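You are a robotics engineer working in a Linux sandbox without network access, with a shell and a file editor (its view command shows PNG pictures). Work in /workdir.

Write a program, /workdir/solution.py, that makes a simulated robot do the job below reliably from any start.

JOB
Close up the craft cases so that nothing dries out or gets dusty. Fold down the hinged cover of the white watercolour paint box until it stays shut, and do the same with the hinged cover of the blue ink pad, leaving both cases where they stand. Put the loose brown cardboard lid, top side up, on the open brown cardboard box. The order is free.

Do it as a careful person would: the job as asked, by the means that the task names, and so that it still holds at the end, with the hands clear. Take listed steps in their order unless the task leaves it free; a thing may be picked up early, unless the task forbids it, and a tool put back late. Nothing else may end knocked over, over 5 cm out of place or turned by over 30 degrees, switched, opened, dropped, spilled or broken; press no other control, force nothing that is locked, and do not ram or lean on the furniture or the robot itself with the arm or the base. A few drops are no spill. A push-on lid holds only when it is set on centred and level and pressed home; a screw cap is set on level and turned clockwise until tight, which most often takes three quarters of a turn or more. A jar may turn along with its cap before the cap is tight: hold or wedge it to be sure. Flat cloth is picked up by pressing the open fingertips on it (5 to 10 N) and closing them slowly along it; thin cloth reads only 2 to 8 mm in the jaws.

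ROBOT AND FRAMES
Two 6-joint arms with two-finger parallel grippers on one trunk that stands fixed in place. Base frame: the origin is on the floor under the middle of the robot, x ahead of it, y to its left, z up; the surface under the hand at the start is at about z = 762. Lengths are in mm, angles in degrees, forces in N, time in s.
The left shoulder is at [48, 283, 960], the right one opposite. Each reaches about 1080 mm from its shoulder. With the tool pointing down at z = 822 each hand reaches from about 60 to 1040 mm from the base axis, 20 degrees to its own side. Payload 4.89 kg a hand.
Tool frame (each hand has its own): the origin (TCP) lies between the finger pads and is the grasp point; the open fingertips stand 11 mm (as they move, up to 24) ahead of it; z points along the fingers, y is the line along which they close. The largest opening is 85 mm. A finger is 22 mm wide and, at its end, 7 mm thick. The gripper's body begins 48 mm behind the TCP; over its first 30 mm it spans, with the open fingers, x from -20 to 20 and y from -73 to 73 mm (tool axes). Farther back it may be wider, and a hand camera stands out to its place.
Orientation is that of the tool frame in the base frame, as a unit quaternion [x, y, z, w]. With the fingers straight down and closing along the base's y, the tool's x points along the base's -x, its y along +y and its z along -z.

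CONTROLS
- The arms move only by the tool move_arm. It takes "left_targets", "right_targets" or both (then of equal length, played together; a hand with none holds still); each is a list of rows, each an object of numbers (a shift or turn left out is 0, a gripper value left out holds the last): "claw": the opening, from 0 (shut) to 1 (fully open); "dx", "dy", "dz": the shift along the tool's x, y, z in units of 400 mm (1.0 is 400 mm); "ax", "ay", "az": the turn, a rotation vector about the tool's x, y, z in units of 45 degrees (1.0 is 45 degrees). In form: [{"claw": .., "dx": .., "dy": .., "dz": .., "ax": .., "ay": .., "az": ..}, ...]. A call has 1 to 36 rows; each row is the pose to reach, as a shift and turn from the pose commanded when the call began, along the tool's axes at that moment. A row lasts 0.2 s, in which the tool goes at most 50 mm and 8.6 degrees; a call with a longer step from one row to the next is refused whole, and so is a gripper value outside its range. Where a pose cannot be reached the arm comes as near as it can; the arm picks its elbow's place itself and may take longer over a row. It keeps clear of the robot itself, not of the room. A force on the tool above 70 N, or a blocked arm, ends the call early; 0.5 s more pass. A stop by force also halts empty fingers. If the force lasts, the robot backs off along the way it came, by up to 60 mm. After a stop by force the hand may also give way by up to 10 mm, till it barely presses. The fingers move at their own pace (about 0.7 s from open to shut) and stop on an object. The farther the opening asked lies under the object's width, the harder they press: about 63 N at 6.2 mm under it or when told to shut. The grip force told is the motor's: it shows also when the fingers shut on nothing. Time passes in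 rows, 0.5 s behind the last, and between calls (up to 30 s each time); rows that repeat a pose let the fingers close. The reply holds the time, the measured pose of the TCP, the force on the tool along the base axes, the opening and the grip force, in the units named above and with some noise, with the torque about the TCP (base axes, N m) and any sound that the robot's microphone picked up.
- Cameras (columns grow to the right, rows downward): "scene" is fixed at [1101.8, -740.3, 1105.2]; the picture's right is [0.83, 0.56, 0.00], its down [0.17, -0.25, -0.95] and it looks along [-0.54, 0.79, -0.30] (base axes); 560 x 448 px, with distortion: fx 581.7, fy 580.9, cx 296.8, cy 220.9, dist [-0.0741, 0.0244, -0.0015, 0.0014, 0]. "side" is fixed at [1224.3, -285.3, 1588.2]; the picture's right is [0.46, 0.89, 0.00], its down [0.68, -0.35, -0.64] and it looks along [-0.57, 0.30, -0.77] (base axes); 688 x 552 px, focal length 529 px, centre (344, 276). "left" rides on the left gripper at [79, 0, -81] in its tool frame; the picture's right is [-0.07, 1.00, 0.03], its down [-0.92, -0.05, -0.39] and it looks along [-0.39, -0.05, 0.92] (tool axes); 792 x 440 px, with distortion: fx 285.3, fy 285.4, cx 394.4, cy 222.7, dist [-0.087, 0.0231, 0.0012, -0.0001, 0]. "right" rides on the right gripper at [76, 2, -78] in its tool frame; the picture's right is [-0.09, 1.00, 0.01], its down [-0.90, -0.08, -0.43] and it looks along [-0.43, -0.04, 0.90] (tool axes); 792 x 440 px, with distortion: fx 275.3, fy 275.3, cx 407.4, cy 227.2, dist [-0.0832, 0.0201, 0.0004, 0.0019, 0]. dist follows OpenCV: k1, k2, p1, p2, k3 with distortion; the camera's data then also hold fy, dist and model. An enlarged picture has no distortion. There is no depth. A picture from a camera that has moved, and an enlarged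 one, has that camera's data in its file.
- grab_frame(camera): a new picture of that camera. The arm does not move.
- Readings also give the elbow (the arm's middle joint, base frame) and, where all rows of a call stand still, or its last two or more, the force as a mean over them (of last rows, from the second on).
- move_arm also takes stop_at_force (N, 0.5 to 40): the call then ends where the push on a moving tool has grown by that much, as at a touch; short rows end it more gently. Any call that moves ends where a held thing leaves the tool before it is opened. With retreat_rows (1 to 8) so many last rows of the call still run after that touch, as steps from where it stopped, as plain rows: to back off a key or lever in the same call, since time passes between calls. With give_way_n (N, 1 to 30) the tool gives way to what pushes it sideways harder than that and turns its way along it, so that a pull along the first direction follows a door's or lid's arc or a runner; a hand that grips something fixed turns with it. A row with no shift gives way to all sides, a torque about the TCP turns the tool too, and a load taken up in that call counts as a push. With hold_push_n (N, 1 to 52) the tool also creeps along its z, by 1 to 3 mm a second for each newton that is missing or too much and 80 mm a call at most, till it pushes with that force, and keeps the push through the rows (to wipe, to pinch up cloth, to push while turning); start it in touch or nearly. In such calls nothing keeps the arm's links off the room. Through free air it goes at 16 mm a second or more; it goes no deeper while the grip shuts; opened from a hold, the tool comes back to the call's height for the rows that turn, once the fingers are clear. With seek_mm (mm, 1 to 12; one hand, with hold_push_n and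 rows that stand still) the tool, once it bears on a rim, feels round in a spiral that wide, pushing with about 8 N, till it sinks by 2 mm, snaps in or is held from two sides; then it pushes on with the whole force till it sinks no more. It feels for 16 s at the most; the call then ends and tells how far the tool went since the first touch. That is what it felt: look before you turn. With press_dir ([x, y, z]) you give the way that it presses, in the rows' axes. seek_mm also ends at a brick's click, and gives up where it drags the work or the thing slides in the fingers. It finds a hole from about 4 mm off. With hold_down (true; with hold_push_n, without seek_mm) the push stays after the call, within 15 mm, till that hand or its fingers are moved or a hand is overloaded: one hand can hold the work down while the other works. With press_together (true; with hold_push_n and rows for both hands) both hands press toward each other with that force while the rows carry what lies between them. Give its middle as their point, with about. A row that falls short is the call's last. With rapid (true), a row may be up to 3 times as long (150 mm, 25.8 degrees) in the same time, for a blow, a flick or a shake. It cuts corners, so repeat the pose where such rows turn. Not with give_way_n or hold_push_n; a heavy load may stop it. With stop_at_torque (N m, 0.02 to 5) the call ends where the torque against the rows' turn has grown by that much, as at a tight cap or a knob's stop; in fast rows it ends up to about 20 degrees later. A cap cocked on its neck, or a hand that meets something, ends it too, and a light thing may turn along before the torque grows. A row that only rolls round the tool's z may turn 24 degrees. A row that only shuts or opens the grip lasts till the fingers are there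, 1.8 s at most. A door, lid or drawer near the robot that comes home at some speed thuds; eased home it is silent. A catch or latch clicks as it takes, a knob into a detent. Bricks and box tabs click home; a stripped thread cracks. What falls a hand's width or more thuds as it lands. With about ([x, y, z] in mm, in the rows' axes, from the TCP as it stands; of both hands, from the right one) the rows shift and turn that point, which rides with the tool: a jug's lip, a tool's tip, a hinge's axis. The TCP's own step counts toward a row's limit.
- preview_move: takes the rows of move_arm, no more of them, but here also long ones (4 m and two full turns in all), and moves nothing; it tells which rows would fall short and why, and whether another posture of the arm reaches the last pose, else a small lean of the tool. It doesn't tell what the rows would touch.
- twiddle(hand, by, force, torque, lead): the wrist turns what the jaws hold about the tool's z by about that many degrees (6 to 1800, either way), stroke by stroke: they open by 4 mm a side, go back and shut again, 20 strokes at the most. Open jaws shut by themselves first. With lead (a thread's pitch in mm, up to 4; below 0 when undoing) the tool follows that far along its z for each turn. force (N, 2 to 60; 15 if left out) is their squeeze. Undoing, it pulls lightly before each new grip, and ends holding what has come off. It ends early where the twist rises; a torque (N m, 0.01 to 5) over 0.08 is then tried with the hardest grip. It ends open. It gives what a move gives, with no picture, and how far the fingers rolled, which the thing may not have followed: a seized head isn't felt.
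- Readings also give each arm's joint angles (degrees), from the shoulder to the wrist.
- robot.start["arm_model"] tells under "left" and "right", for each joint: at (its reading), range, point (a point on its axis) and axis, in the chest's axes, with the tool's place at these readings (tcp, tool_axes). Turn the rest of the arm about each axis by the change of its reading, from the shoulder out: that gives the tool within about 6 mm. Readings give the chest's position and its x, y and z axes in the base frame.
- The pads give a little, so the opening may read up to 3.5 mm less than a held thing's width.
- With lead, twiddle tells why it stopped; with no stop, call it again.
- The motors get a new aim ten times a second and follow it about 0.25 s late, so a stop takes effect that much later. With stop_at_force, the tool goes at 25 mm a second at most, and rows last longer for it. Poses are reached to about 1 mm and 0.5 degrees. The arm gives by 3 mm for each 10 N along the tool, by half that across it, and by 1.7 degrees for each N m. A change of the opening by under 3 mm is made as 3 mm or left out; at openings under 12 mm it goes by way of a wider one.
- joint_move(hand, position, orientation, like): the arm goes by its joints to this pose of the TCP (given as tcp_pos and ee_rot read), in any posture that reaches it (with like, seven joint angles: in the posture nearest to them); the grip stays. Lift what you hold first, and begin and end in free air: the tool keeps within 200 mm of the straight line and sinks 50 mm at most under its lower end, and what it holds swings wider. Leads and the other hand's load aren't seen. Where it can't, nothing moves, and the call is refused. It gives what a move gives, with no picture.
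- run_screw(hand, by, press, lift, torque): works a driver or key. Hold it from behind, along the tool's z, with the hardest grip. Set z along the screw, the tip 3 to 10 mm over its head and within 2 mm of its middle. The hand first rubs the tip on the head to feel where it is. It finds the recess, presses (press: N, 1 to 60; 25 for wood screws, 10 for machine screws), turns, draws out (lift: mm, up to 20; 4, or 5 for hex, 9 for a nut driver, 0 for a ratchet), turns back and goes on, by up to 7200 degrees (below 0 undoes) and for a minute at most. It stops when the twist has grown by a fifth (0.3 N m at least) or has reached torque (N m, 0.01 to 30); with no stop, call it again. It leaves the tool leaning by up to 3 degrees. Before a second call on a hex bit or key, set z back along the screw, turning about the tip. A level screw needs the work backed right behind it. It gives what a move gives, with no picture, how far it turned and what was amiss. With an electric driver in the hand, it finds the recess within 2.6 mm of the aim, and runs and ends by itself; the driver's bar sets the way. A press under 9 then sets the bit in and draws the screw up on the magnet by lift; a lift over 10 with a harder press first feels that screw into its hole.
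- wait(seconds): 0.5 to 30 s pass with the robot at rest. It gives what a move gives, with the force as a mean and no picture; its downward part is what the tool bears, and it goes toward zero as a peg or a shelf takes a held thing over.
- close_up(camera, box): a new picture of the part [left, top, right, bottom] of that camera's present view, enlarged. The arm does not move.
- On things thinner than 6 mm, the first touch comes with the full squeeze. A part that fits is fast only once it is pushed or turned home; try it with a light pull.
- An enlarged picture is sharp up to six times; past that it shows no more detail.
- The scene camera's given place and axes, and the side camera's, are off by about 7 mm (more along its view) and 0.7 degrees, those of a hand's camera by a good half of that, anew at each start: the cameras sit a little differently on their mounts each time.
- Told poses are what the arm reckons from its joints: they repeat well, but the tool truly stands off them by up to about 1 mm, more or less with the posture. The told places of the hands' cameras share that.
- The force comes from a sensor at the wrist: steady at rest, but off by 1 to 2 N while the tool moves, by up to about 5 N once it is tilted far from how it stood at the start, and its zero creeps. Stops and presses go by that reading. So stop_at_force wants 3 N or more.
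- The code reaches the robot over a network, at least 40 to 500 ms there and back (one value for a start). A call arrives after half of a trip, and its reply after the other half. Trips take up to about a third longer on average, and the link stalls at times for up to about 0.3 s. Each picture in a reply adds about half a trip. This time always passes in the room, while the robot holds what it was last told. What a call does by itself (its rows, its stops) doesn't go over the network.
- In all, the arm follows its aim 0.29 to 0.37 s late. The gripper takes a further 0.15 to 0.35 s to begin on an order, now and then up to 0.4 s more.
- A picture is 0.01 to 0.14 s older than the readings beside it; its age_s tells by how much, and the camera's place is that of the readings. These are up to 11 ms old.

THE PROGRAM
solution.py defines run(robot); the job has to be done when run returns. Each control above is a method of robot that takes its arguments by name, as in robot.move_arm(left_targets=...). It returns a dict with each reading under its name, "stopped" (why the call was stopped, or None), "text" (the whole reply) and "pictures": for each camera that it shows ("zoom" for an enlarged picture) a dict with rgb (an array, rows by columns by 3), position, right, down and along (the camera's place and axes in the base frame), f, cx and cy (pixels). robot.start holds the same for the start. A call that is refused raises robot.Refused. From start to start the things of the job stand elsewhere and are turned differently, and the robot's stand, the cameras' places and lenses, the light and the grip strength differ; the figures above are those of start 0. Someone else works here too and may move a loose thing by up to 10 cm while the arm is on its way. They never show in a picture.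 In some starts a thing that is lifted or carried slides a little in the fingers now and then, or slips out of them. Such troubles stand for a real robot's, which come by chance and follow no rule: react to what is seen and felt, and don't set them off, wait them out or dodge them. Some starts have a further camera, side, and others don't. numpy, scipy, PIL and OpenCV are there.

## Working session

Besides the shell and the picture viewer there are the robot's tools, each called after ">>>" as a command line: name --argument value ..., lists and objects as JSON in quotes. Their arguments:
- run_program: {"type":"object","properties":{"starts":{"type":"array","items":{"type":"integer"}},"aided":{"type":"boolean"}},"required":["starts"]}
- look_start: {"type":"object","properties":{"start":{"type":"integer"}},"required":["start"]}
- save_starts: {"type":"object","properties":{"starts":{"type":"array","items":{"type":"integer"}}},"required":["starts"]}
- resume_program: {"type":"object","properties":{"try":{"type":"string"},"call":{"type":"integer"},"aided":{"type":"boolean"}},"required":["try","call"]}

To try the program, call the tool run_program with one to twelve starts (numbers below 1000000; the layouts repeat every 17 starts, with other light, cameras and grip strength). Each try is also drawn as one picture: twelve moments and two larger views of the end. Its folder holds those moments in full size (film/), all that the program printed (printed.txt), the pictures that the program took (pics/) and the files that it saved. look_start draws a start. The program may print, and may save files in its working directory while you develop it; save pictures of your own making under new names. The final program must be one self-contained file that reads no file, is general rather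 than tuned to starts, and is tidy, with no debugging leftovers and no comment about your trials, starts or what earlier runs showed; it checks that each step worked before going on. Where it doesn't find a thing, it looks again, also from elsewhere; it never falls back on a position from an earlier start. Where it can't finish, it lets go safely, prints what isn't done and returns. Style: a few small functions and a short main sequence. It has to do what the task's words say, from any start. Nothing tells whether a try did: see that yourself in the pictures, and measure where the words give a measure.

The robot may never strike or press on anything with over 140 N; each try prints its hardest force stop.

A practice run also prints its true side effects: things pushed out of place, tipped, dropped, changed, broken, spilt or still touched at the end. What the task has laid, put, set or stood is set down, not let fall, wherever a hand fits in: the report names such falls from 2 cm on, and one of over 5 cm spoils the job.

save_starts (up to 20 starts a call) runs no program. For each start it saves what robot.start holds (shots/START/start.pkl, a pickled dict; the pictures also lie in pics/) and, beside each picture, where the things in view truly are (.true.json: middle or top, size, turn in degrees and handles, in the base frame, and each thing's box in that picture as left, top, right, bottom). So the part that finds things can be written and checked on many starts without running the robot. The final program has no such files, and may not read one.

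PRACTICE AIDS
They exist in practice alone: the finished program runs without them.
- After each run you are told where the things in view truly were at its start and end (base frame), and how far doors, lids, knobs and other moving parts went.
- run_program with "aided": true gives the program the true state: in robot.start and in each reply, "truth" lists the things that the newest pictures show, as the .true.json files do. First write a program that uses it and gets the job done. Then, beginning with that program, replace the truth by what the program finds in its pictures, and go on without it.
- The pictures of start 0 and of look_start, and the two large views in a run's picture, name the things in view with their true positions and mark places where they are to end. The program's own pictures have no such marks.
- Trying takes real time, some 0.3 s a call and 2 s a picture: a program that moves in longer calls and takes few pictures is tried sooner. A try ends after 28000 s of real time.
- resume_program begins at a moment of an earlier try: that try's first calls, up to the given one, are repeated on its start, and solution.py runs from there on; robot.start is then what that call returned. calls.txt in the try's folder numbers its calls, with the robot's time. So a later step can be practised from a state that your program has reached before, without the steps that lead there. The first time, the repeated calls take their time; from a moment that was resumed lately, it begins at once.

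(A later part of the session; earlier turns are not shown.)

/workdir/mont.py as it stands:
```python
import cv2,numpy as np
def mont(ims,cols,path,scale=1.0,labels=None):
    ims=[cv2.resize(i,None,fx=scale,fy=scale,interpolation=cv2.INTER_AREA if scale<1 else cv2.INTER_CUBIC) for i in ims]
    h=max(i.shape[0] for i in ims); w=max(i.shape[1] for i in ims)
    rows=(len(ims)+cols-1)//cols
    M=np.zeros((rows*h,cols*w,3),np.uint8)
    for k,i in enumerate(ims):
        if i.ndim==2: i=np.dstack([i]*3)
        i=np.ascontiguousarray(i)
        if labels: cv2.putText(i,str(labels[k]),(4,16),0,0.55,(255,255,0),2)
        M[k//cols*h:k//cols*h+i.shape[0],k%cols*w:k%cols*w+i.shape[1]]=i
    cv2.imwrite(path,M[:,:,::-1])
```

```bash
cd /workdir && d=$(ls -d runs/* | tail -1); cat $d/log.txt | cut -c1-200; cat $d/printed.txt | tail
```

```text
 98.8 [722.1 -77.  795.9] err [0. 0. 0.] [0. 0. 0.] F [-0.2, -0.3, 1.5] open 85.3 0.2  row 8 (right hand): the force on the tool chang 
       3.7 [749.0, -76.0, 772.0] [0.06, -0.05, 0.05]
 101.2 [722.2 -76.9 795.4] err [ 0.1  0.1 -0.5] [0. 0. 0.] F [-2.9, -1.8, 11.9] open 85.7 0.7  
       3.3 [749.0, -76.0, 772.0] [0.08, 0.07, 0.04]
 103.5 [722.6 -76.7 794.9] err [ 0.5  0.3 -1. ] [ 0.  -0.2  0. ] F [-3.6, -1.5, 22.7] open 85.7 1.6  
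       3.0 [750.0, -76.0, 772.0] [-0.01, 0.1, 0.03]
 105.8 [722.8 -76.6 794.5] err [ 0.7  0.4 -1.4] [ 0.  -0.2  0. ] F [-6.4, -2.4, 32.8] open 85.7 2.4  
       2.7 [750.0, -76.0, 772.0] [-0.05, 0.16, 0.02]
 108.2 [723.  -76.4 794.1] err [ 0.9  0.6 -1.8] [ 0.  -0.3  0. ] F [-7.6, -3.1, 38.7] open 85.7 2.3  
       2.5 [750.0, -76.0, 772.0] [-0.07, 0.25, 0.03]
 110.5 [723.3 -76.3 793.9] err [ 1.2  0.7 -2. ] [ 0.  -0.5  0. ] F [-6.9, -2.1, 44.2] open 85.7 3.2  
       2.3 [751.0, -76.0, 772.0] [-0.1, 0.22, 0.01]
 112.9 [723.5 -76.2 793.8] err [ 1.4  0.8 -2.1] [ 0.  -0.6 -0. ] F [-7.1, -2.1, 48.3] open 85.7 2.6  
       2.2 [751.0, -76.0, 772.0] [-0.12, 0.28, 0.03]
 115.2 [723.8 -76.2 791.1] err [ 1.7  0.8 -4.8] [-0.1 -0.9  0. ] F [-10.6, -3.4, 51.9] open 86.1 2.8  click
       -0.0 [752.0, -76.0, 772.0] [-0.1, -0.01, 0.02]
SHORT [722.5 -77.  844.9] [723.8 -76.2 871.1] []
```

```bash
cd /workdir && cat > data.py <<'EOF'
import pickle, numpy as np
STARTS=[1,2,4,5,6,7,9,12,14,15,8,11]
def load(s):
    return pickle.load(open(f'/workdir/runs/{"008" if s in (8,11) else "011"}_start{s}/data.pkl','rb'))
EOF
python - <<'EOF'
from data import *
from mont import mont
ims=[];lb=[]
for s in (1,2,4,6,12,14,8):
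    D=load(s)
    for v in D['views']:
        if v['tag'] in('survey',): ims.append(v['cam']['rgb']); lb.append(f"{s}")
mont(ims,4,'/workdir/v/a.png',0.55,lb)
print({k:(v if k!='rgb' else v.shape) for k,v in D['views'][0]['cam'].items()})
EOF
cat base.py | head -40
```

```text
{'position': array([ 601.2, -397.2, 1171. ]), 'right': array([-0.0191,  0.9991,  0.0358]), 'down': array([ 0.8652, -0.0014,  0.5014]), 'along': array([ 0.501 ,  0.0406, -0.8645]), 'f': 295.7, 'cx': 397.8, 'cy': 231.4, 'fy': 294.3, 'dist': array([-0.0287,  0.0028,  0.0007,  0.0002,  0.    ]), 'model': 'radial', 'age_s': 0.041, 'rgb': (440, 792, 3)}
import numpy as np, cv2, pickle
from scipy.spatial.transform import Rotation as Rot

DOWN = np.diag([-1.0, 1.0, -1.0])
def tool(yaw=0.0, pitch=0.0):
    return Rot.from_euler('z', yaw, degrees=True).as_matrix() @ Rot.from_euler('y', pitch, degrees=True).as_matrix() @ DOWN

class Arm:
    def __init__(s, robot, side):
        s.robot, s.side, s.r = robot, side, robot.start
    @property
    def p(s): return np.array(s.r[s.side + '_tcp_pos'], float)
    @property
    def R(s): return Rot.from_quat(s.r[s.side + '_ee_rot']).as_matrix()
    @property
    def F(s): return np.array(s.r[s.side + '_contact_force'], float)
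    def path(s, poses, step=45.0, turn=8.0, claw=None, **kw):
        p0, R0 = s.p, s.R
        pts = []
        for p, R in poses:
            R = R0 if R is None else R
            p = np.array(p, float)
            rv = Rot.from_matrix(R0.T @ R).as_rotvec()
            n = max(1, int(np.ceil(max(np.linalg.norm(p - p0) / step, np.degrees(np.linalg.norm(rv)) / turn))))
            for k in range(1, n + 1):
                pts.append((p0 + (p - p0) * k / n, R0 @ Rot.from_rotvec(rv * k / n).as_matrix()))
            p0, R0 = p, R
        for i in range(0, len(pts), 36):
            p0, R0 = s.p, s.R
            rows = []
            for p, R in pts[i:i + 36]:
                d = R0.T @ (p - p0) / 400
                a = Rot.from_matrix(R0.T @ R).as_rotvec(degrees=True) / 45
                row = dict(zip(('dx', 'dy', 'dz', 'ax', 'ay', 'az'), map(float, [*d, *a])))
                if claw is not None: row['claw'] = claw
                rows.append(row)
            s.r = s.robot.move_arm(**{s.side + '_targets': rows}, **kw)
            if s.r['stopped']: break
        return s.r
    def go(s, p, R=None, **kw): return s.path([(p, R)], **kw)
```

View /workdir/v/a.png

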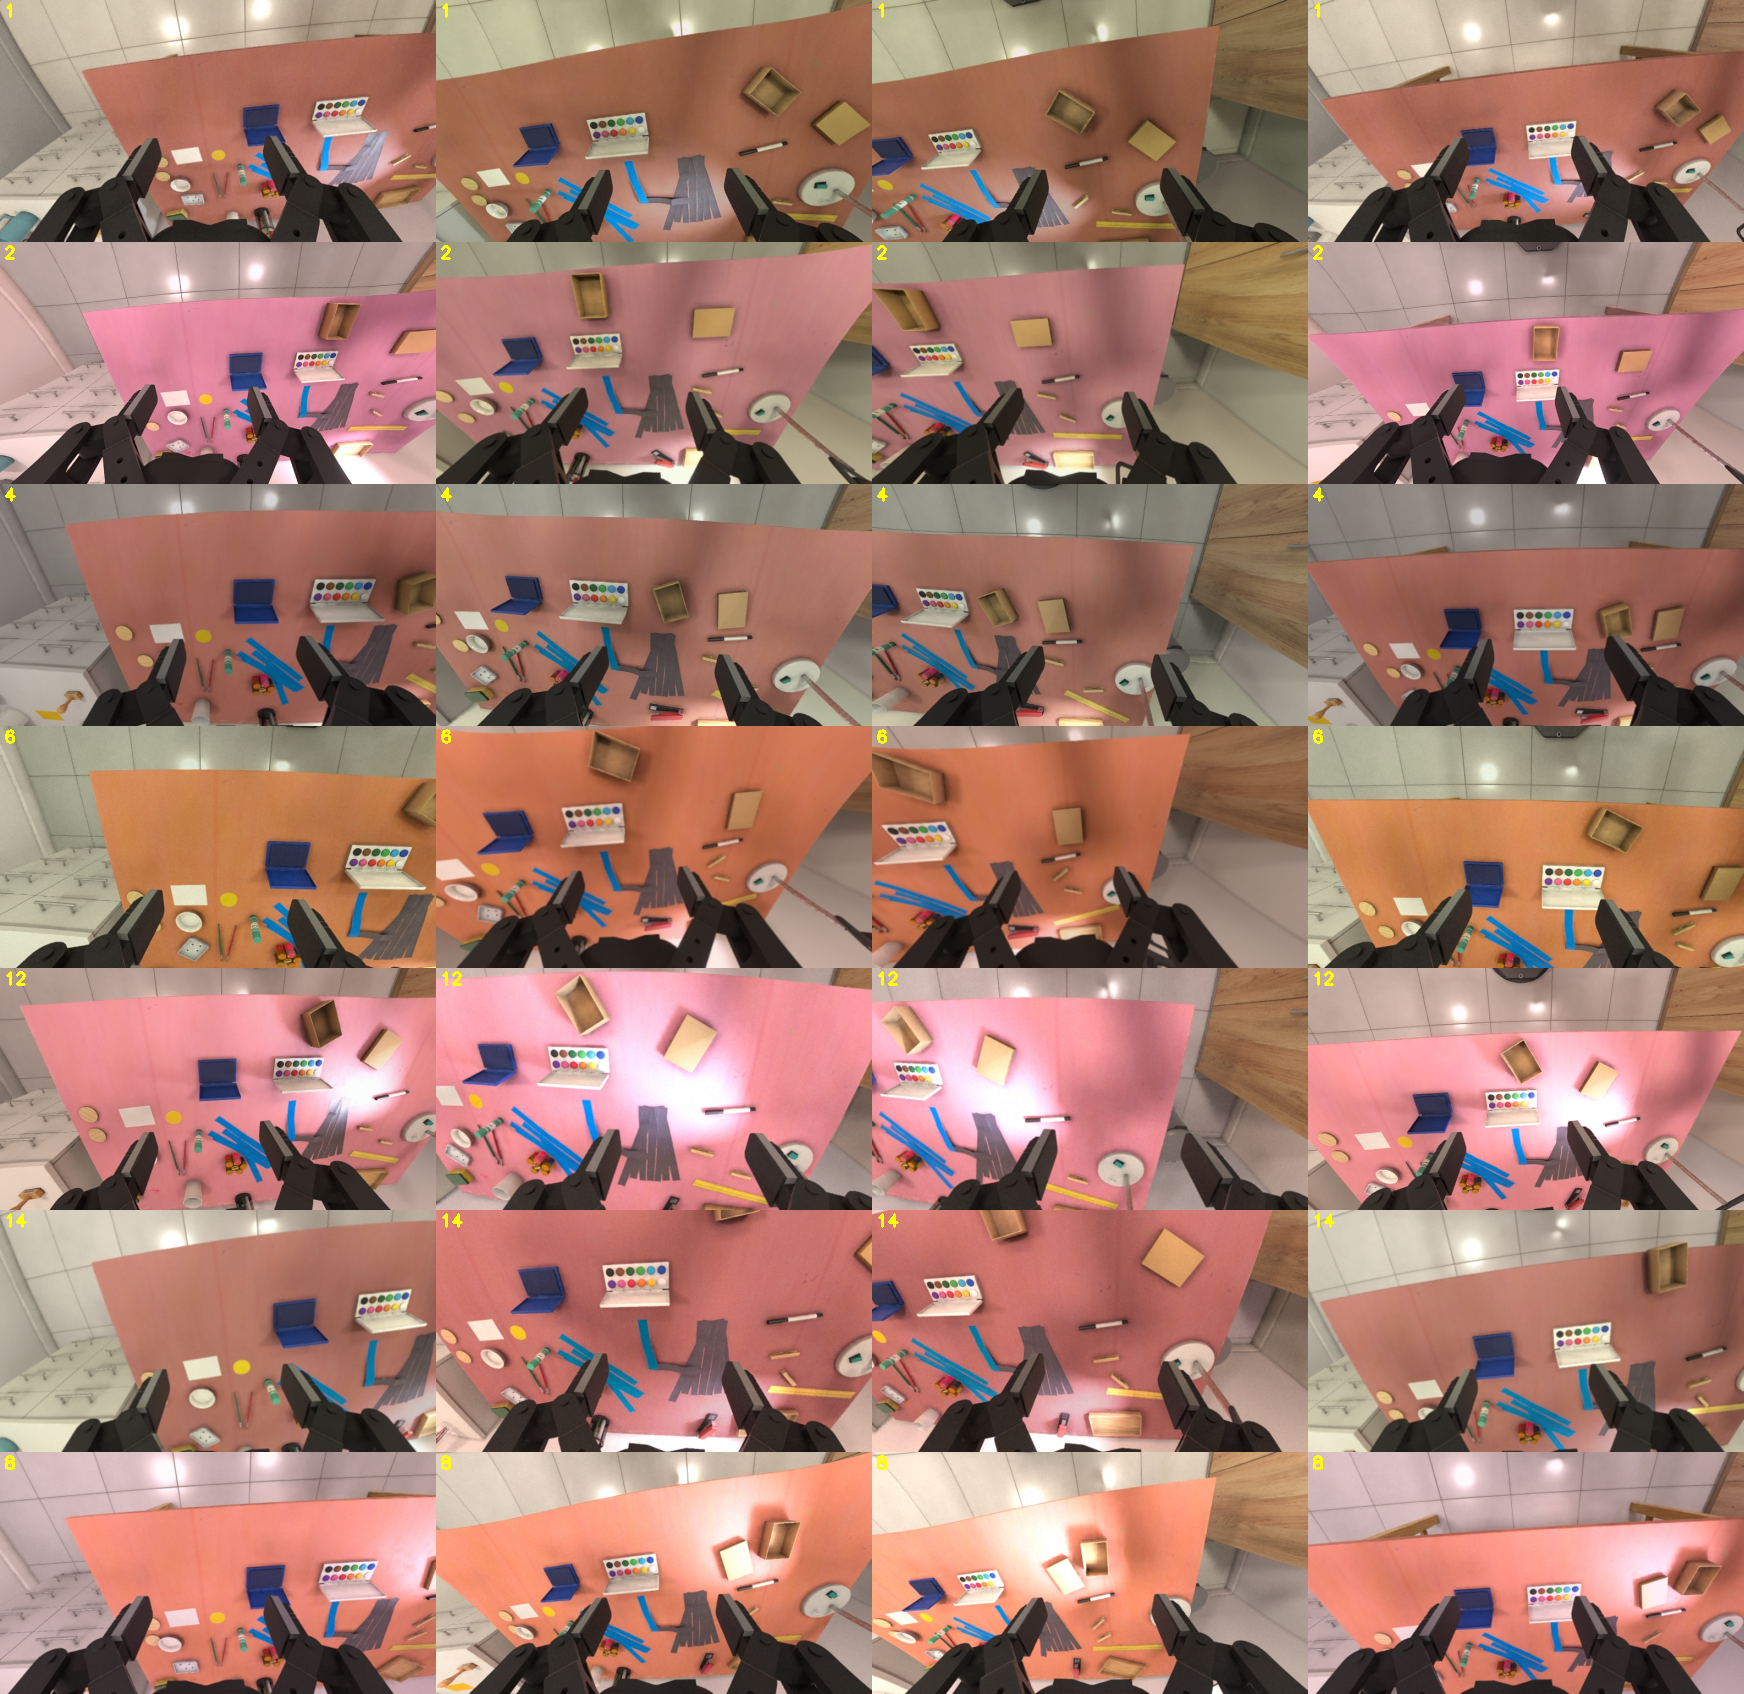

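```bash
cd /workdir && python - <<'EOF'
from data import *
from mont import mont
ims=[];lb=[]
for s in (6,12,8):
    D=load(s)
    for v in D['views']:
        if v['side']=='left' and v['tag']!='survey': ims.append(v['cam']['rgb'][:,130:660]); lb.append(f"{s} {v['tag']}")
    print(len(ims))
mont(ims,6,'/workdir/v/a.png',0.6,lb)
for n in ['gift box','gift box lid','ink pad','ink pad lid','paint box','paint box lid']: print(D['views'][5]['truth'][n])
EOF
```

```text
13
26
40
{'name': 'gift box', 'centre': [749.0, 430.0, 778.0], 'size': [100.0, 70.0, 40.0], 'yaw': -178.0, 'tilt': 0, 'foot_top_z': [758.0, 798.0]}
{'name': 'gift box lid', 'centre': [814.0, 330.0, 766.0], 'size': [108.0, 78.0, 16.0], 'yaw': 23.0, 'tilt': 0, 'foot_top_z': [758.0, 774.0]}
{'name': 'ink pad', 'centre': [839.0, -241.0, 765.0], 'size': [110.0, 74.0, 14.0], 'yaw': -85.0, 'tilt': 0, 'foot_top_z': [758.0, 772.0]}
{'name': 'ink pad lid', 'centre': [885.0, -237.0, 801.0], 'handles': [[890.0, -237.0, 836.0]], 'moves': 'turns', 'axis': [-0.08, 1.0, 0.0], 'pivot': [873.0, -238.0, 766.0], 'now': 100.2, 'shut_open': [0.0, 180.0]}
{'name': 'paint box', 'centre': [819.0, 8.0, 764.0], 'size': [164.0, 69.0, 11.0], 'yaw': -85.0, 'tilt': 0, 'foot_top_z': [758.0, 769.0]}
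{'name': 'paint box lid', 'centre': [862.0, 12.0, 798.0], 'handles': [[867.0, 12.0, 831.0]], 'moves': 'turns', 'axis': [-0.08, 1.0, 0.0], 'pivot': [851.0, 11.0, 766.0], 'now': 100.4, 'shut_open': [0.0, 180.0]}
```

View /workdir/v/a.png

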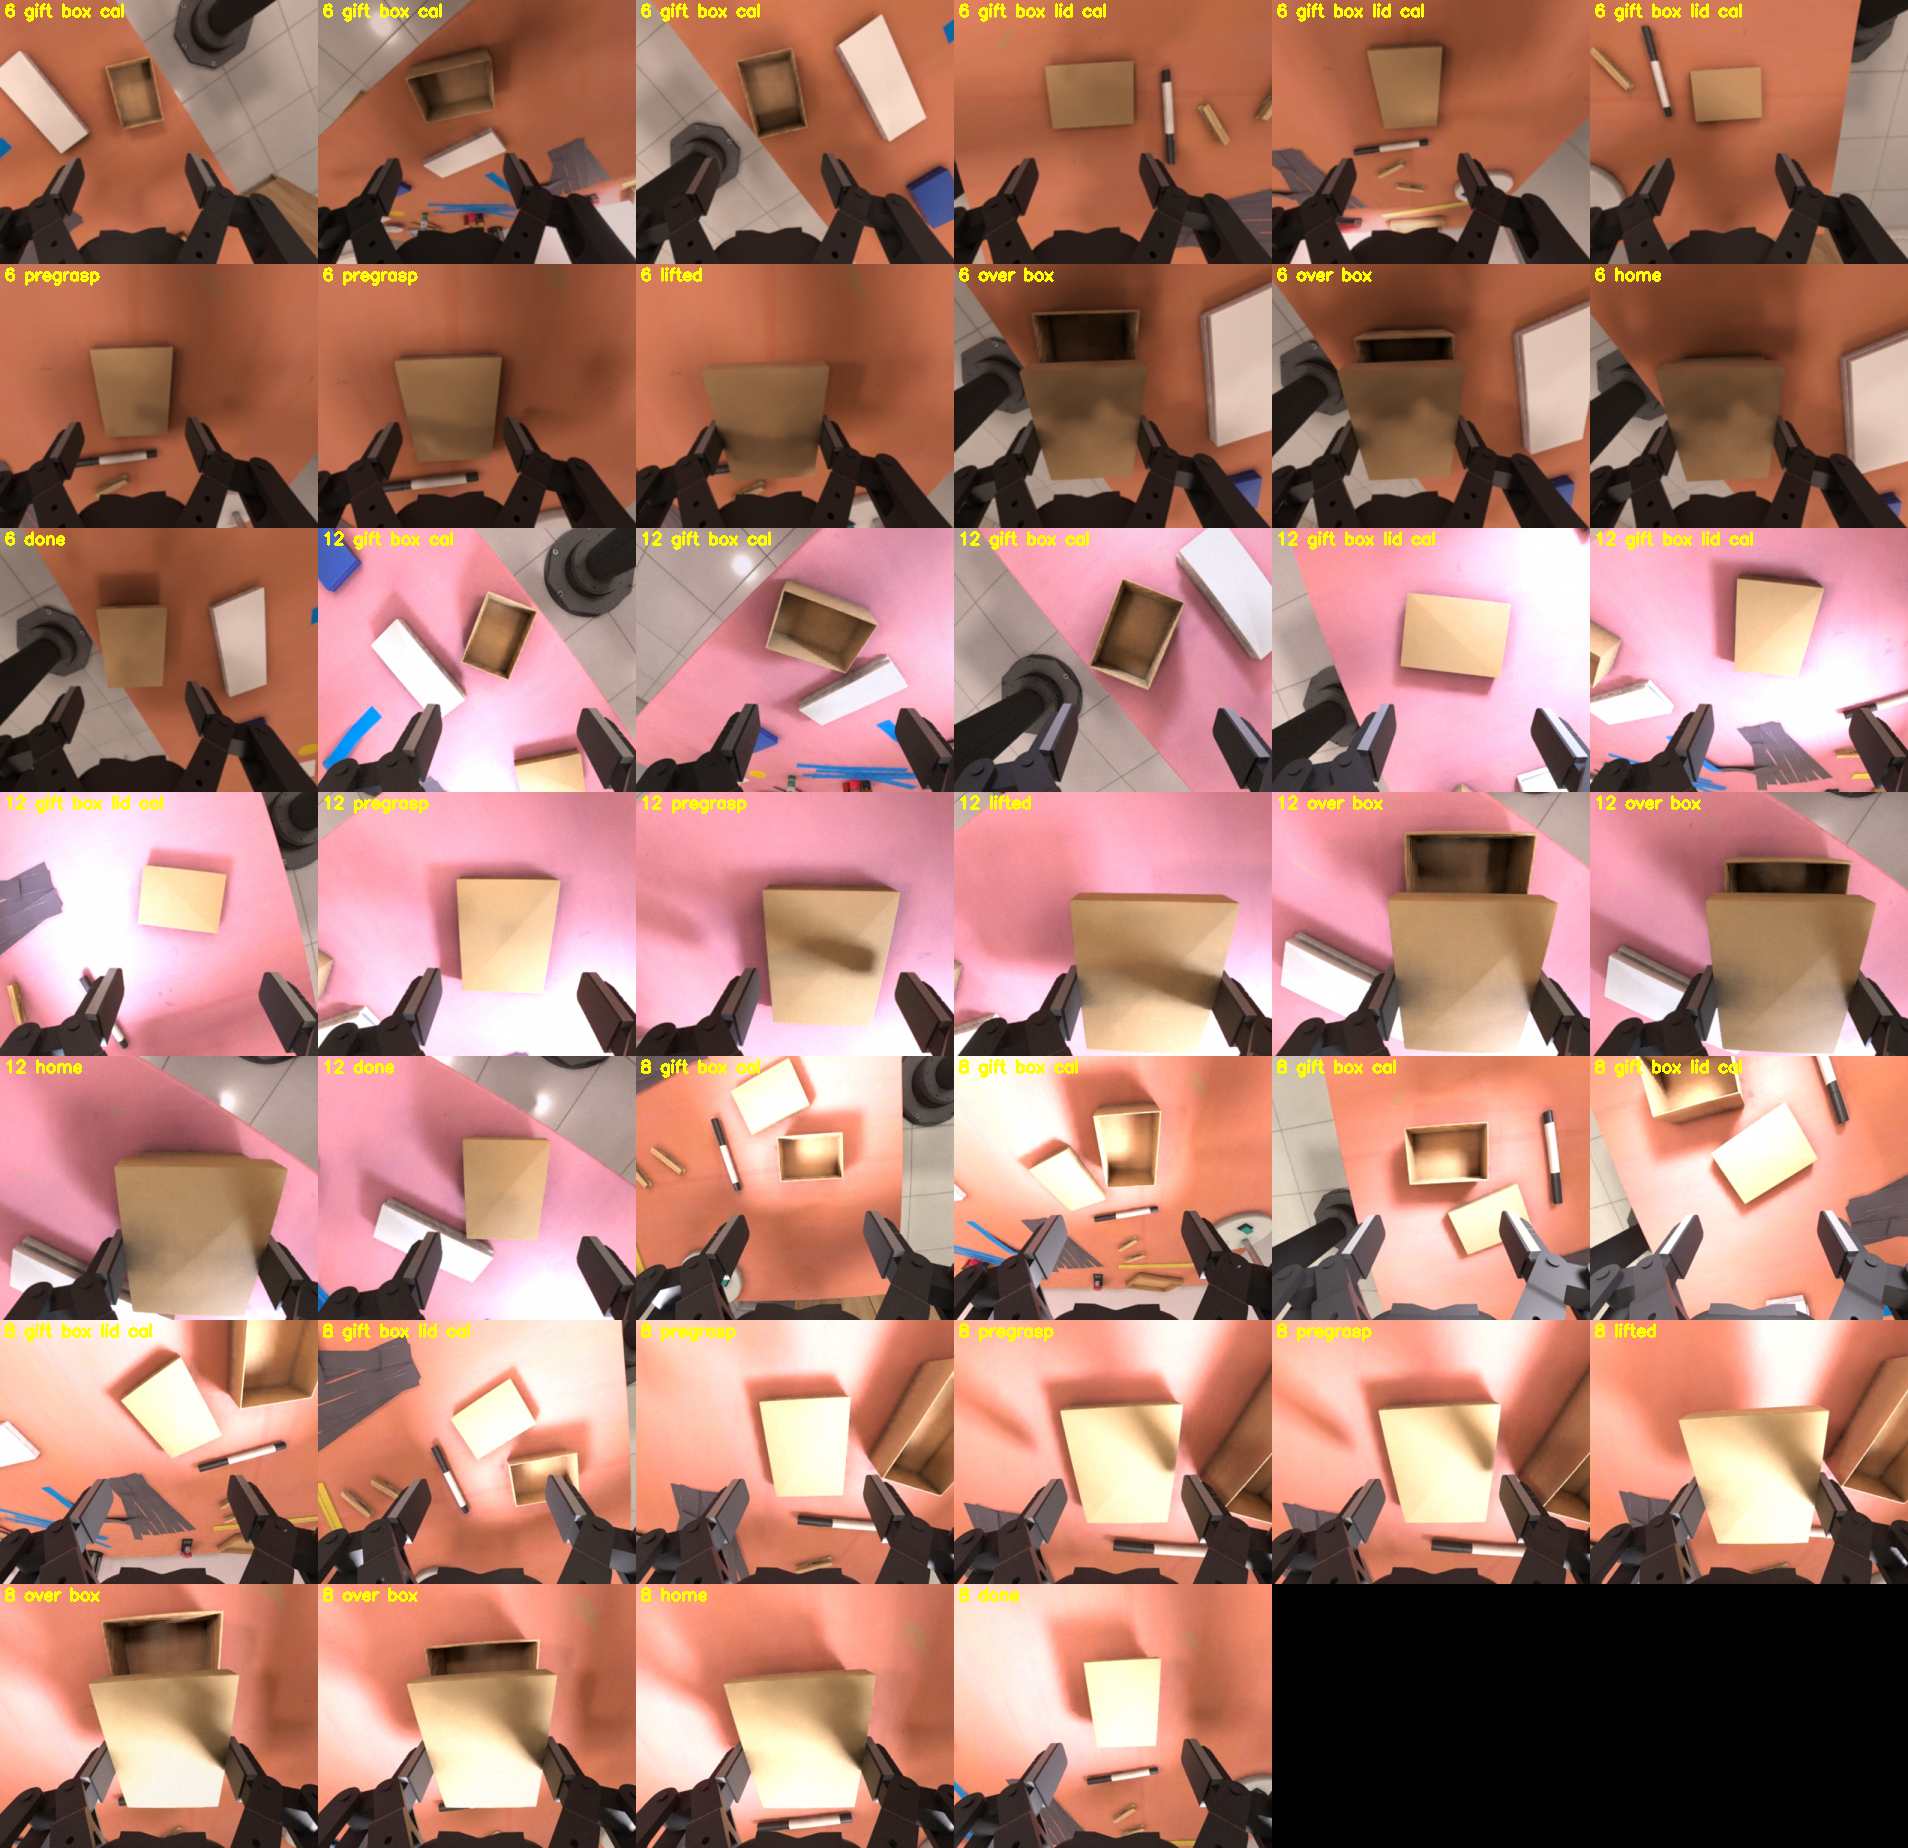

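```bash
cd /workdir && cat > vis.py <<'EOF'
from dataclasses import dataclass, replace
from itertools import product

import cv2
import numpy as np
from scipy.ndimage import map_coordinates
from scipy.optimize import least_squares
from scipy.spatial.transform import Rotation

X, Y, UP = np.eye(3)


def turn(axis, degrees=1.0):
    return Rotation.from_rotvec(np.multiply(axis, degrees), degrees=True).as_matrix()


def wrap(angle, period=360.0):
    return (angle + period / 2) % period - period / 2


@dataclass
class Thing:
    """A block standing on (x, y, z); a case also has a cover, hinged along its +y side."""
    name: str
    long: float
    wide: float
    high: float
    cover: float = None
    x: float = 0.0
    y: float = 0.0
    z: float = 0.0
    yaw: float = 0.0
    roll: float = 0.0
    pitch: float = 0.0
    gap: float = 1.0
    thick: float = 8.0
    base: float = 0.0

    @property
    def axes(self):
        return turn(UP, self.yaw) @ turn([self.roll, self.pitch, 0])

    def at(self, *local):
        return np.array([self.x, self.y, self.z]) + self.axes @ local

    def blocks(self):
        """Middle, axes and half sizes of each part."""
        half = np.array([self.long, self.wide, self.high + self.base]) / 2
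        parts = [(self.at(0, 0, half[2]), self.axes, half)]
        if self.cover is not None:
            axes = self.axes @ turn(X, -self.cover)
            half = np.array([self.long, self.wide, self.thick]) / 2
            parts.append((self.at(0, half[1], self.high) + axes @ [0, -half[1], half[2] + self.gap], axes, half))
        return parts


def cube_edges(count=14):
    spots, ways = [], []
    for axis, a, b, t in product(range(3), (-1, 1), (-1, 1), np.linspace(-0.88, 0.88, count)):
        if axis < 2 or abs(t) < 0.3:
            spots.append(np.roll([t, a, b], axis))
            ways.append(np.eye(3)[axis])
    return np.array(spots), np.array(ways)


SPOTS, WAYS = cube_edges()


def outline(thing):
    """Points on a thing's edges, and the edges' directions there."""
    parts = thing.blocks()
    return (np.vstack([middle + SPOTS * half @ axes.T for middle, axes, half in parts]),
            np.vstack([WAYS @ axes.T for _, axes, _ in parts]))


class View:
    """A hand camera's picture; mount is the correction (shift, turn) of the camera's told place."""

    def __init__(self, picture, mount, screens):
        self.picture, self.mount, self.screens = picture, mount, screens
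        self.axes = np.array([picture['right'], picture['down'], picture['along']])
        self.lab = cv2.cvtColor(cv2.GaussianBlur(picture['rgb'].astype(np.float32) / 255, (0, 0), 0.7), cv2.COLOR_RGB2Lab)

    def project(self, points, mount=None):
        mount = self.mount if mount is None else mount
        p = self.picture
        local = ((points - p['position']) @ self.axes.T - mount[:3]) @ turn(mount[3:])
        x, y = np.moveaxis(local[..., :2] / np.maximum(local[..., 2:], 1), -1, 0)
        k1, k2, p1, p2, k3 = p.get('dist', np.zeros(5))
        r2 = np.minimum(x * x + y * y, 9)
        gain = 1 + r2 * (k1 + r2 * (k2 + r2 * k3))
        u = x * gain + 2 * p1 * x * y + p2 * (r2 + 2 * x * x)
        v = y * gain + 2 * p2 * x * y + p1 * (r2 + 2 * y * y)
        return np.stack([p['cx'] + p['f'] * u, p['cy'] + p.get('fy', p['f']) * v], -1)

    def colours(self, pixels):
        return cv2.remap(self.lab, pixels.astype(np.float32), None, cv2.INTER_LINEAR, borderMode=cv2.BORDER_REPLICATE)

    def sees(self, points, blocks=()):
        """Which points lie in the picture and behind neither the blocks nor the hand."""
        pixels = self.project(points)
        seen = np.all((pixels > 3) & (pixels < np.array(self.lab.shape[1::-1]) - 4), -1)
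        eye = self.picture['position'] + self.mount[:3] @ self.axes
        for middle, axes, half in [*blocks, *self.screens]:
            start, ray = (eye - middle) @ axes, (points - eye) @ axes + 1e-9
            a, b = (0.05 - half - start) / ray, (half - 0.05 - start) / ray
            seen &= np.minimum(a, b).max(-1) > np.minimum(np.maximum(a, b).min(-1), 1)
        return seen

    def edges(self, thing, reach):
        """For the visible outline points: index, the nearest clear edge's pixel, its normal and its strength."""
        points, ways = outline(thing)
        index = np.flatnonzero(self.sees(points, thing.blocks()))
        if not len(index):
            return index, np.zeros((0, 2)), np.zeros((0, 2)), np.zeros(0)
        pixels = self.project(points[index])
        along = self.project(points[index] + ways[index]) - pixels
        along /= np.linalg.norm(along, axis=1, keepdims=True)
        normal = along[:, ::-1] * [1, -1]
        steps = np.arange(-reach - 1, reach + 1.1, 0.25)
        line = pixels[:, None] + steps[:, None] * normal[:, None]
        profile = np.mean([self.colours(line + k * along[:, None]) for k in range(-2, 3)], 0)
        slope = np.linalg.norm(profile[:, 6:] - profile[:, :-6], axis=2) / 1.5
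        peaks = slope[:, 1:-1] * ((slope[:, 1:-1] >= slope[:, :-2]) & (slope[:, 1:-1] >= slope[:, 2:]))
        strength = peaks ** 2 / (peaks ** 2 + G0 ** 2)
        steps = steps[4:-4]
        best = np.argmax(strength * np.exp(-(steps / reach) ** 2), 1)
        return index, pixels + steps[best, None] * normal, normal, strength[np.arange(len(best)), best]

G0 = 2.5
MOUNT_SPREAD = np.array([3, 3, 3, 0.35, 0.35, 0.35])


def fit(thing, views, spread, calibrate=False, reaches=(14, 10, 7, 5, 3, 3)):
    """Draw a thing's outline onto the pictures' edges; also tells how much of it found support."""
    first, mount = thing, views[0].mount

    def unpack(v):
        moved = replace(first, **{k: getattr(first, k) + s * d for (k, s), d in zip(spread.items(), v)})
        return moved, v[-6:] * MOUNT_SPREAD if calibrate else None

    def misses(v):
        moved, trial = unpack(v)
        points = outline(moved)[0]
        return np.concatenate([np.sum((view.project(points[index], trial) - pixels) * normal, 1)
                               for view, (index, pixels, normal, _) in zip(views, found)])

    v = np.r_[np.zeros(len(spread)), mount / MOUNT_SPREAD if calibrate else []]
    for reach in reaches:
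        found = [view.edges(thing, reach) for view in views]
        strength = np.concatenate([f[3] for f in found])
        miss = misses(v)
        jac = np.array([misses(v + 0.01 * d) - miss for d in np.eye(len(v))]).T / 0.01
        step = np.zeros(len(v))
        for scale in np.geomspace(reach, reach / 6, 8):
            weight = strength / (1 + ((miss + jac @ step) / scale) ** 2) / NOISE
            step = -np.linalg.solve(jac.T * weight @ jac + np.eye(len(v)), jac.T * weight @ miss + v)
        v = v + step
        thing, trial = unpack(v)
        if calibrate:
            mount[:] = trial
    return thing, np.sum(strength * (np.abs(misses(v)) < 1.2)) / max(len(strength), 25)

NOISE = 2.0
EOF
cat > vt.py <<'EOF'
from vis import *
import vis
from data import *
from mont import mont
np.set_printoptions(precision=1, suppress=True, linewidth=200)
def fingers(pos, rot, opening):
    tip = np.interp(opening, [0, 45, 85], [25, 22, 13])
    out = [(pos + rot @ [0, s * (opening / 2 + 9), tip - 25], rot, np.array([14, 11, 25.])) for s in (-1, 1)]
    out += [(pos + rot @ [0, s * (opening / 2 + 15), -50], rot, np.array([21, 25, 25.])) for s in (-1, 1)]
    return out + [(pos + rot @ [0, 0, -80], rot, np.array([24, 75, 34.]))]
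def mk(v, mount): return View(v['cam'], mount, fingers(v['pos'], v['rot'], v['opening']))
def true_thing(v, n):
    t = v['truth'][n]
    if n.startswith('gift'):
        return Thing(n, *t['size'], x=t['centre'][0], y=t['centre'][1], z=t['centre'][2] - t['size'][2] / 2, yaw=t['yaw'])
    th = Thing(n, t['size'][0], t['size'][1] - 2, 8, v['truth'][n + ' lid']['now'], x=t['centre'][0], y=t['centre'][1], z=t['foot_top_z'][0], yaw=t['yaw'])
    th.x, th.y, _ = th.at(0, -1, 0)
    return th
def draw(view, thing, k=2, size=330):
    im = cv2.resize(view.picture['rgb'], None, fx=k, fy=k, interpolation=cv2.INTER_CUBIC)
    P = outline(thing)[0]; px = view.project(P[view.sees(P, thing.blocks())])
    for p in px: cv2.circle(im, tuple(np.round((p + .5) * k - .5).astype(int)), 1, (0, 255, 0), -1)
    c = view.project(P).mean(0) * k
    return cv2.getRectSubPix(im, (size, size), (float(c[0]), float(c[1])))
def diff(a, b, keys): return np.array([wrap(getattr(a, k) - getattr(b, k), 180) if k == 'yaw' else getattr(a, k) - getattr(b, k) for k in keys])
EOF
cat > t1.py <<'EOF'
from vt import *
import time
rng=np.random.default_rng(0)
ims=[];lb=[]
for n in ['ink pad','paint box']:
  for s in STARTS[:10]:
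    D=load(s); m=np.zeros(6)
    vs=[v for v in D['views'] if v['tag']==n+' cal']; V=[mk(v,m) for v in vs]
    T=true_thing(vs[0],n)
    sp=dict(x=10,y=10,z=8,yaw=5,long=6,wide=3,cover=10,high=1,gap=2,thick=2,base=2)
    t0=time.time(); F,q=fit(T,V,sp,True)
    print(n,s,round(q,2),diff(F,T,sp),m,round(time.time()-t0,2))
    if s in (4,12): ims+=[draw(v,F,2,520) for v in V]; lb+=[str(s)]*3
mont(ims,3,'v/a.png',1,lb)
EOF
python t1.py
```

```text
ink pad 1 0.85 [-0.7 -0.4  0.7  0.3  0.9 -0.6  1.5 -0.1 -0.7  0.2 -0.1] [-1.6  3.5  1.  -0.3  0.1 -0. ] 0.06
ink pad 2 0.89 [-0.5  0.8  2.  -0.3 -2.5 -2.7  1.5 -0.1 -0.8 -0.1 -0.2] [ 5.4 -1.1 -1.6 -0.1  0.1  0.1] 0.05
ink pad 4 0.76 [-0.5 -0.1  0.9 -0.2  0.1 -0.8  8.  -0.4 -1.7 -7.8 -1.3] [-4.2  1.9  0.8 -0.1 -0.2 -0. ] 0.06
ink pad 5 0.77 [-1.   1.   0.3  0.2  1.  -0.4  8.2 -0.3 -1.5 -7.6 -1.1] [0.4 1.8 0.2 0.1 0.2 0.1] 0.05
ink pad 6 0.85 [-1.1 -0.3  0.   0.6  1.4 -0.4  1.4 -0.1 -0.8  0.3 -0.2] [ 1.3  1.   0.2  0.2 -0.2  0. ] 0.06
ink pad 7 0.86 [-1.1  0.2  1.2 -0.  -0.1 -0.7  7.8 -0.3 -1.9 -7.7 -1.5] [ 0.5  1.6 -0.3 -0.1  0.1  0.1] 0.05
ink pad 9 0.8 [-0.5 -0.3  1.6 -0.7 -0.8 -1.3  7.9 -0.3 -1.8 -7.7 -1.5] [ 1.   2.1 -0.3 -0.2  0.2  0.2] 0.06
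ink pad 12 0.87 [-1.1  0.1  1.7  0.9 -2.7 -2.8  1.5 -0.1 -0.7 -0.2 -0.2] [ 0.7 -1.8 -1.9  0.1 -0.   0.2] 0.06
ink pad 14 0.8 [-0.4  0.   2.1  0.2 -3.1 -3.3  1.5 -0.2 -0.7  0.1  0.1] [-1.3 -1.2 -2.1  0.  -0.1 -0. ] 0.06
ink pad 15 0.8 [ 2.3 -0.8  4.4 -0.5  0.4 -4.2  3.4 -0.3 -2.8 -1.7 -3.3] [-5.9  1.7 -1.  -0.3 -0.3 -0. ] 0.06
paint box 1 0.77 [-0.8 -0.4  1.2  0.3  2.1  0.1  8.7 -0.3 -1.7 -7.8 -1.5] [-1.7  3.3  2.1 -0.3  0.  -0.1] 0.06
paint box 2 0.83 [-0.4  0.1  1.8 -0.2 -2.3 -1.8  8.7 -0.4 -1.7 -7.7 -1.8] [ 5.4 -0.7 -1.7  0.   0.2  0. ] 0.06
paint box 4 0.76 [-0.6 -0.4  1.5 -0.1  0.3 -1.1  8.7 -0.3 -1.8 -7.8 -1.6] [-3.7  1.7  0.4 -0.1 -0.2 -0.1] 0.05
paint box 5 0.76 [-1.4  0.9 -0.4  0.2  1.3 -0.5  9.  -0.4 -1.3 -7.7 -1.1] [0.5 1.8 0.1 0.1 0.2 0.1] 0.05
paint box 6 0.87 [-0.5 -0.5  0.8  0.6  2.1 -0.2  1.3 -0.3 -1.   0.4 -1.1] [ 1.4  1.4  1.5  0.3 -0.3  0. ] 0.06
paint box 7 0.83 [ 0.   0.3  1.  -0.1 -0.5 -1.2  8.4 -0.3 -1.7 -7.7 -1.5] [ 0.4  1.4 -0.1 -0.1  0.1  0.1] 0.06
paint box 9 0.81 [-0.2 -0.3  2.2 -0.5 -1.6 -1.2  8.7 -0.3 -1.8 -7.7 -1.7] [ 1.1  1.9 -0.5 -0.2  0.2  0. ] 0.05
paint box 12 0.8 [-0.7  0.1  0.4  0.6 -3.  -1.6  0.1 -0.3  0.5 -0.6 -0.4] [ 0.3 -2.  -1.8  0.1  0.   0.3] 0.05
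paint box 14 0.78 [ 0.1  0.5  1.5  0.  -2.7 -2.3  8.8 -0.4 -1.7 -7.8 -1.2] [-1.  -0.4 -2.4  0.2 -0.1  0. ] 0.05
paint box 15 0.73 [ 5.2 -0.3  3.  -0.6  0.3 -3.7  9.8 -0.1 -5.9 -7.6 -3.3] [-6.3  0.8  0.4 -0.4 -0.3  0. ] 0.06
```

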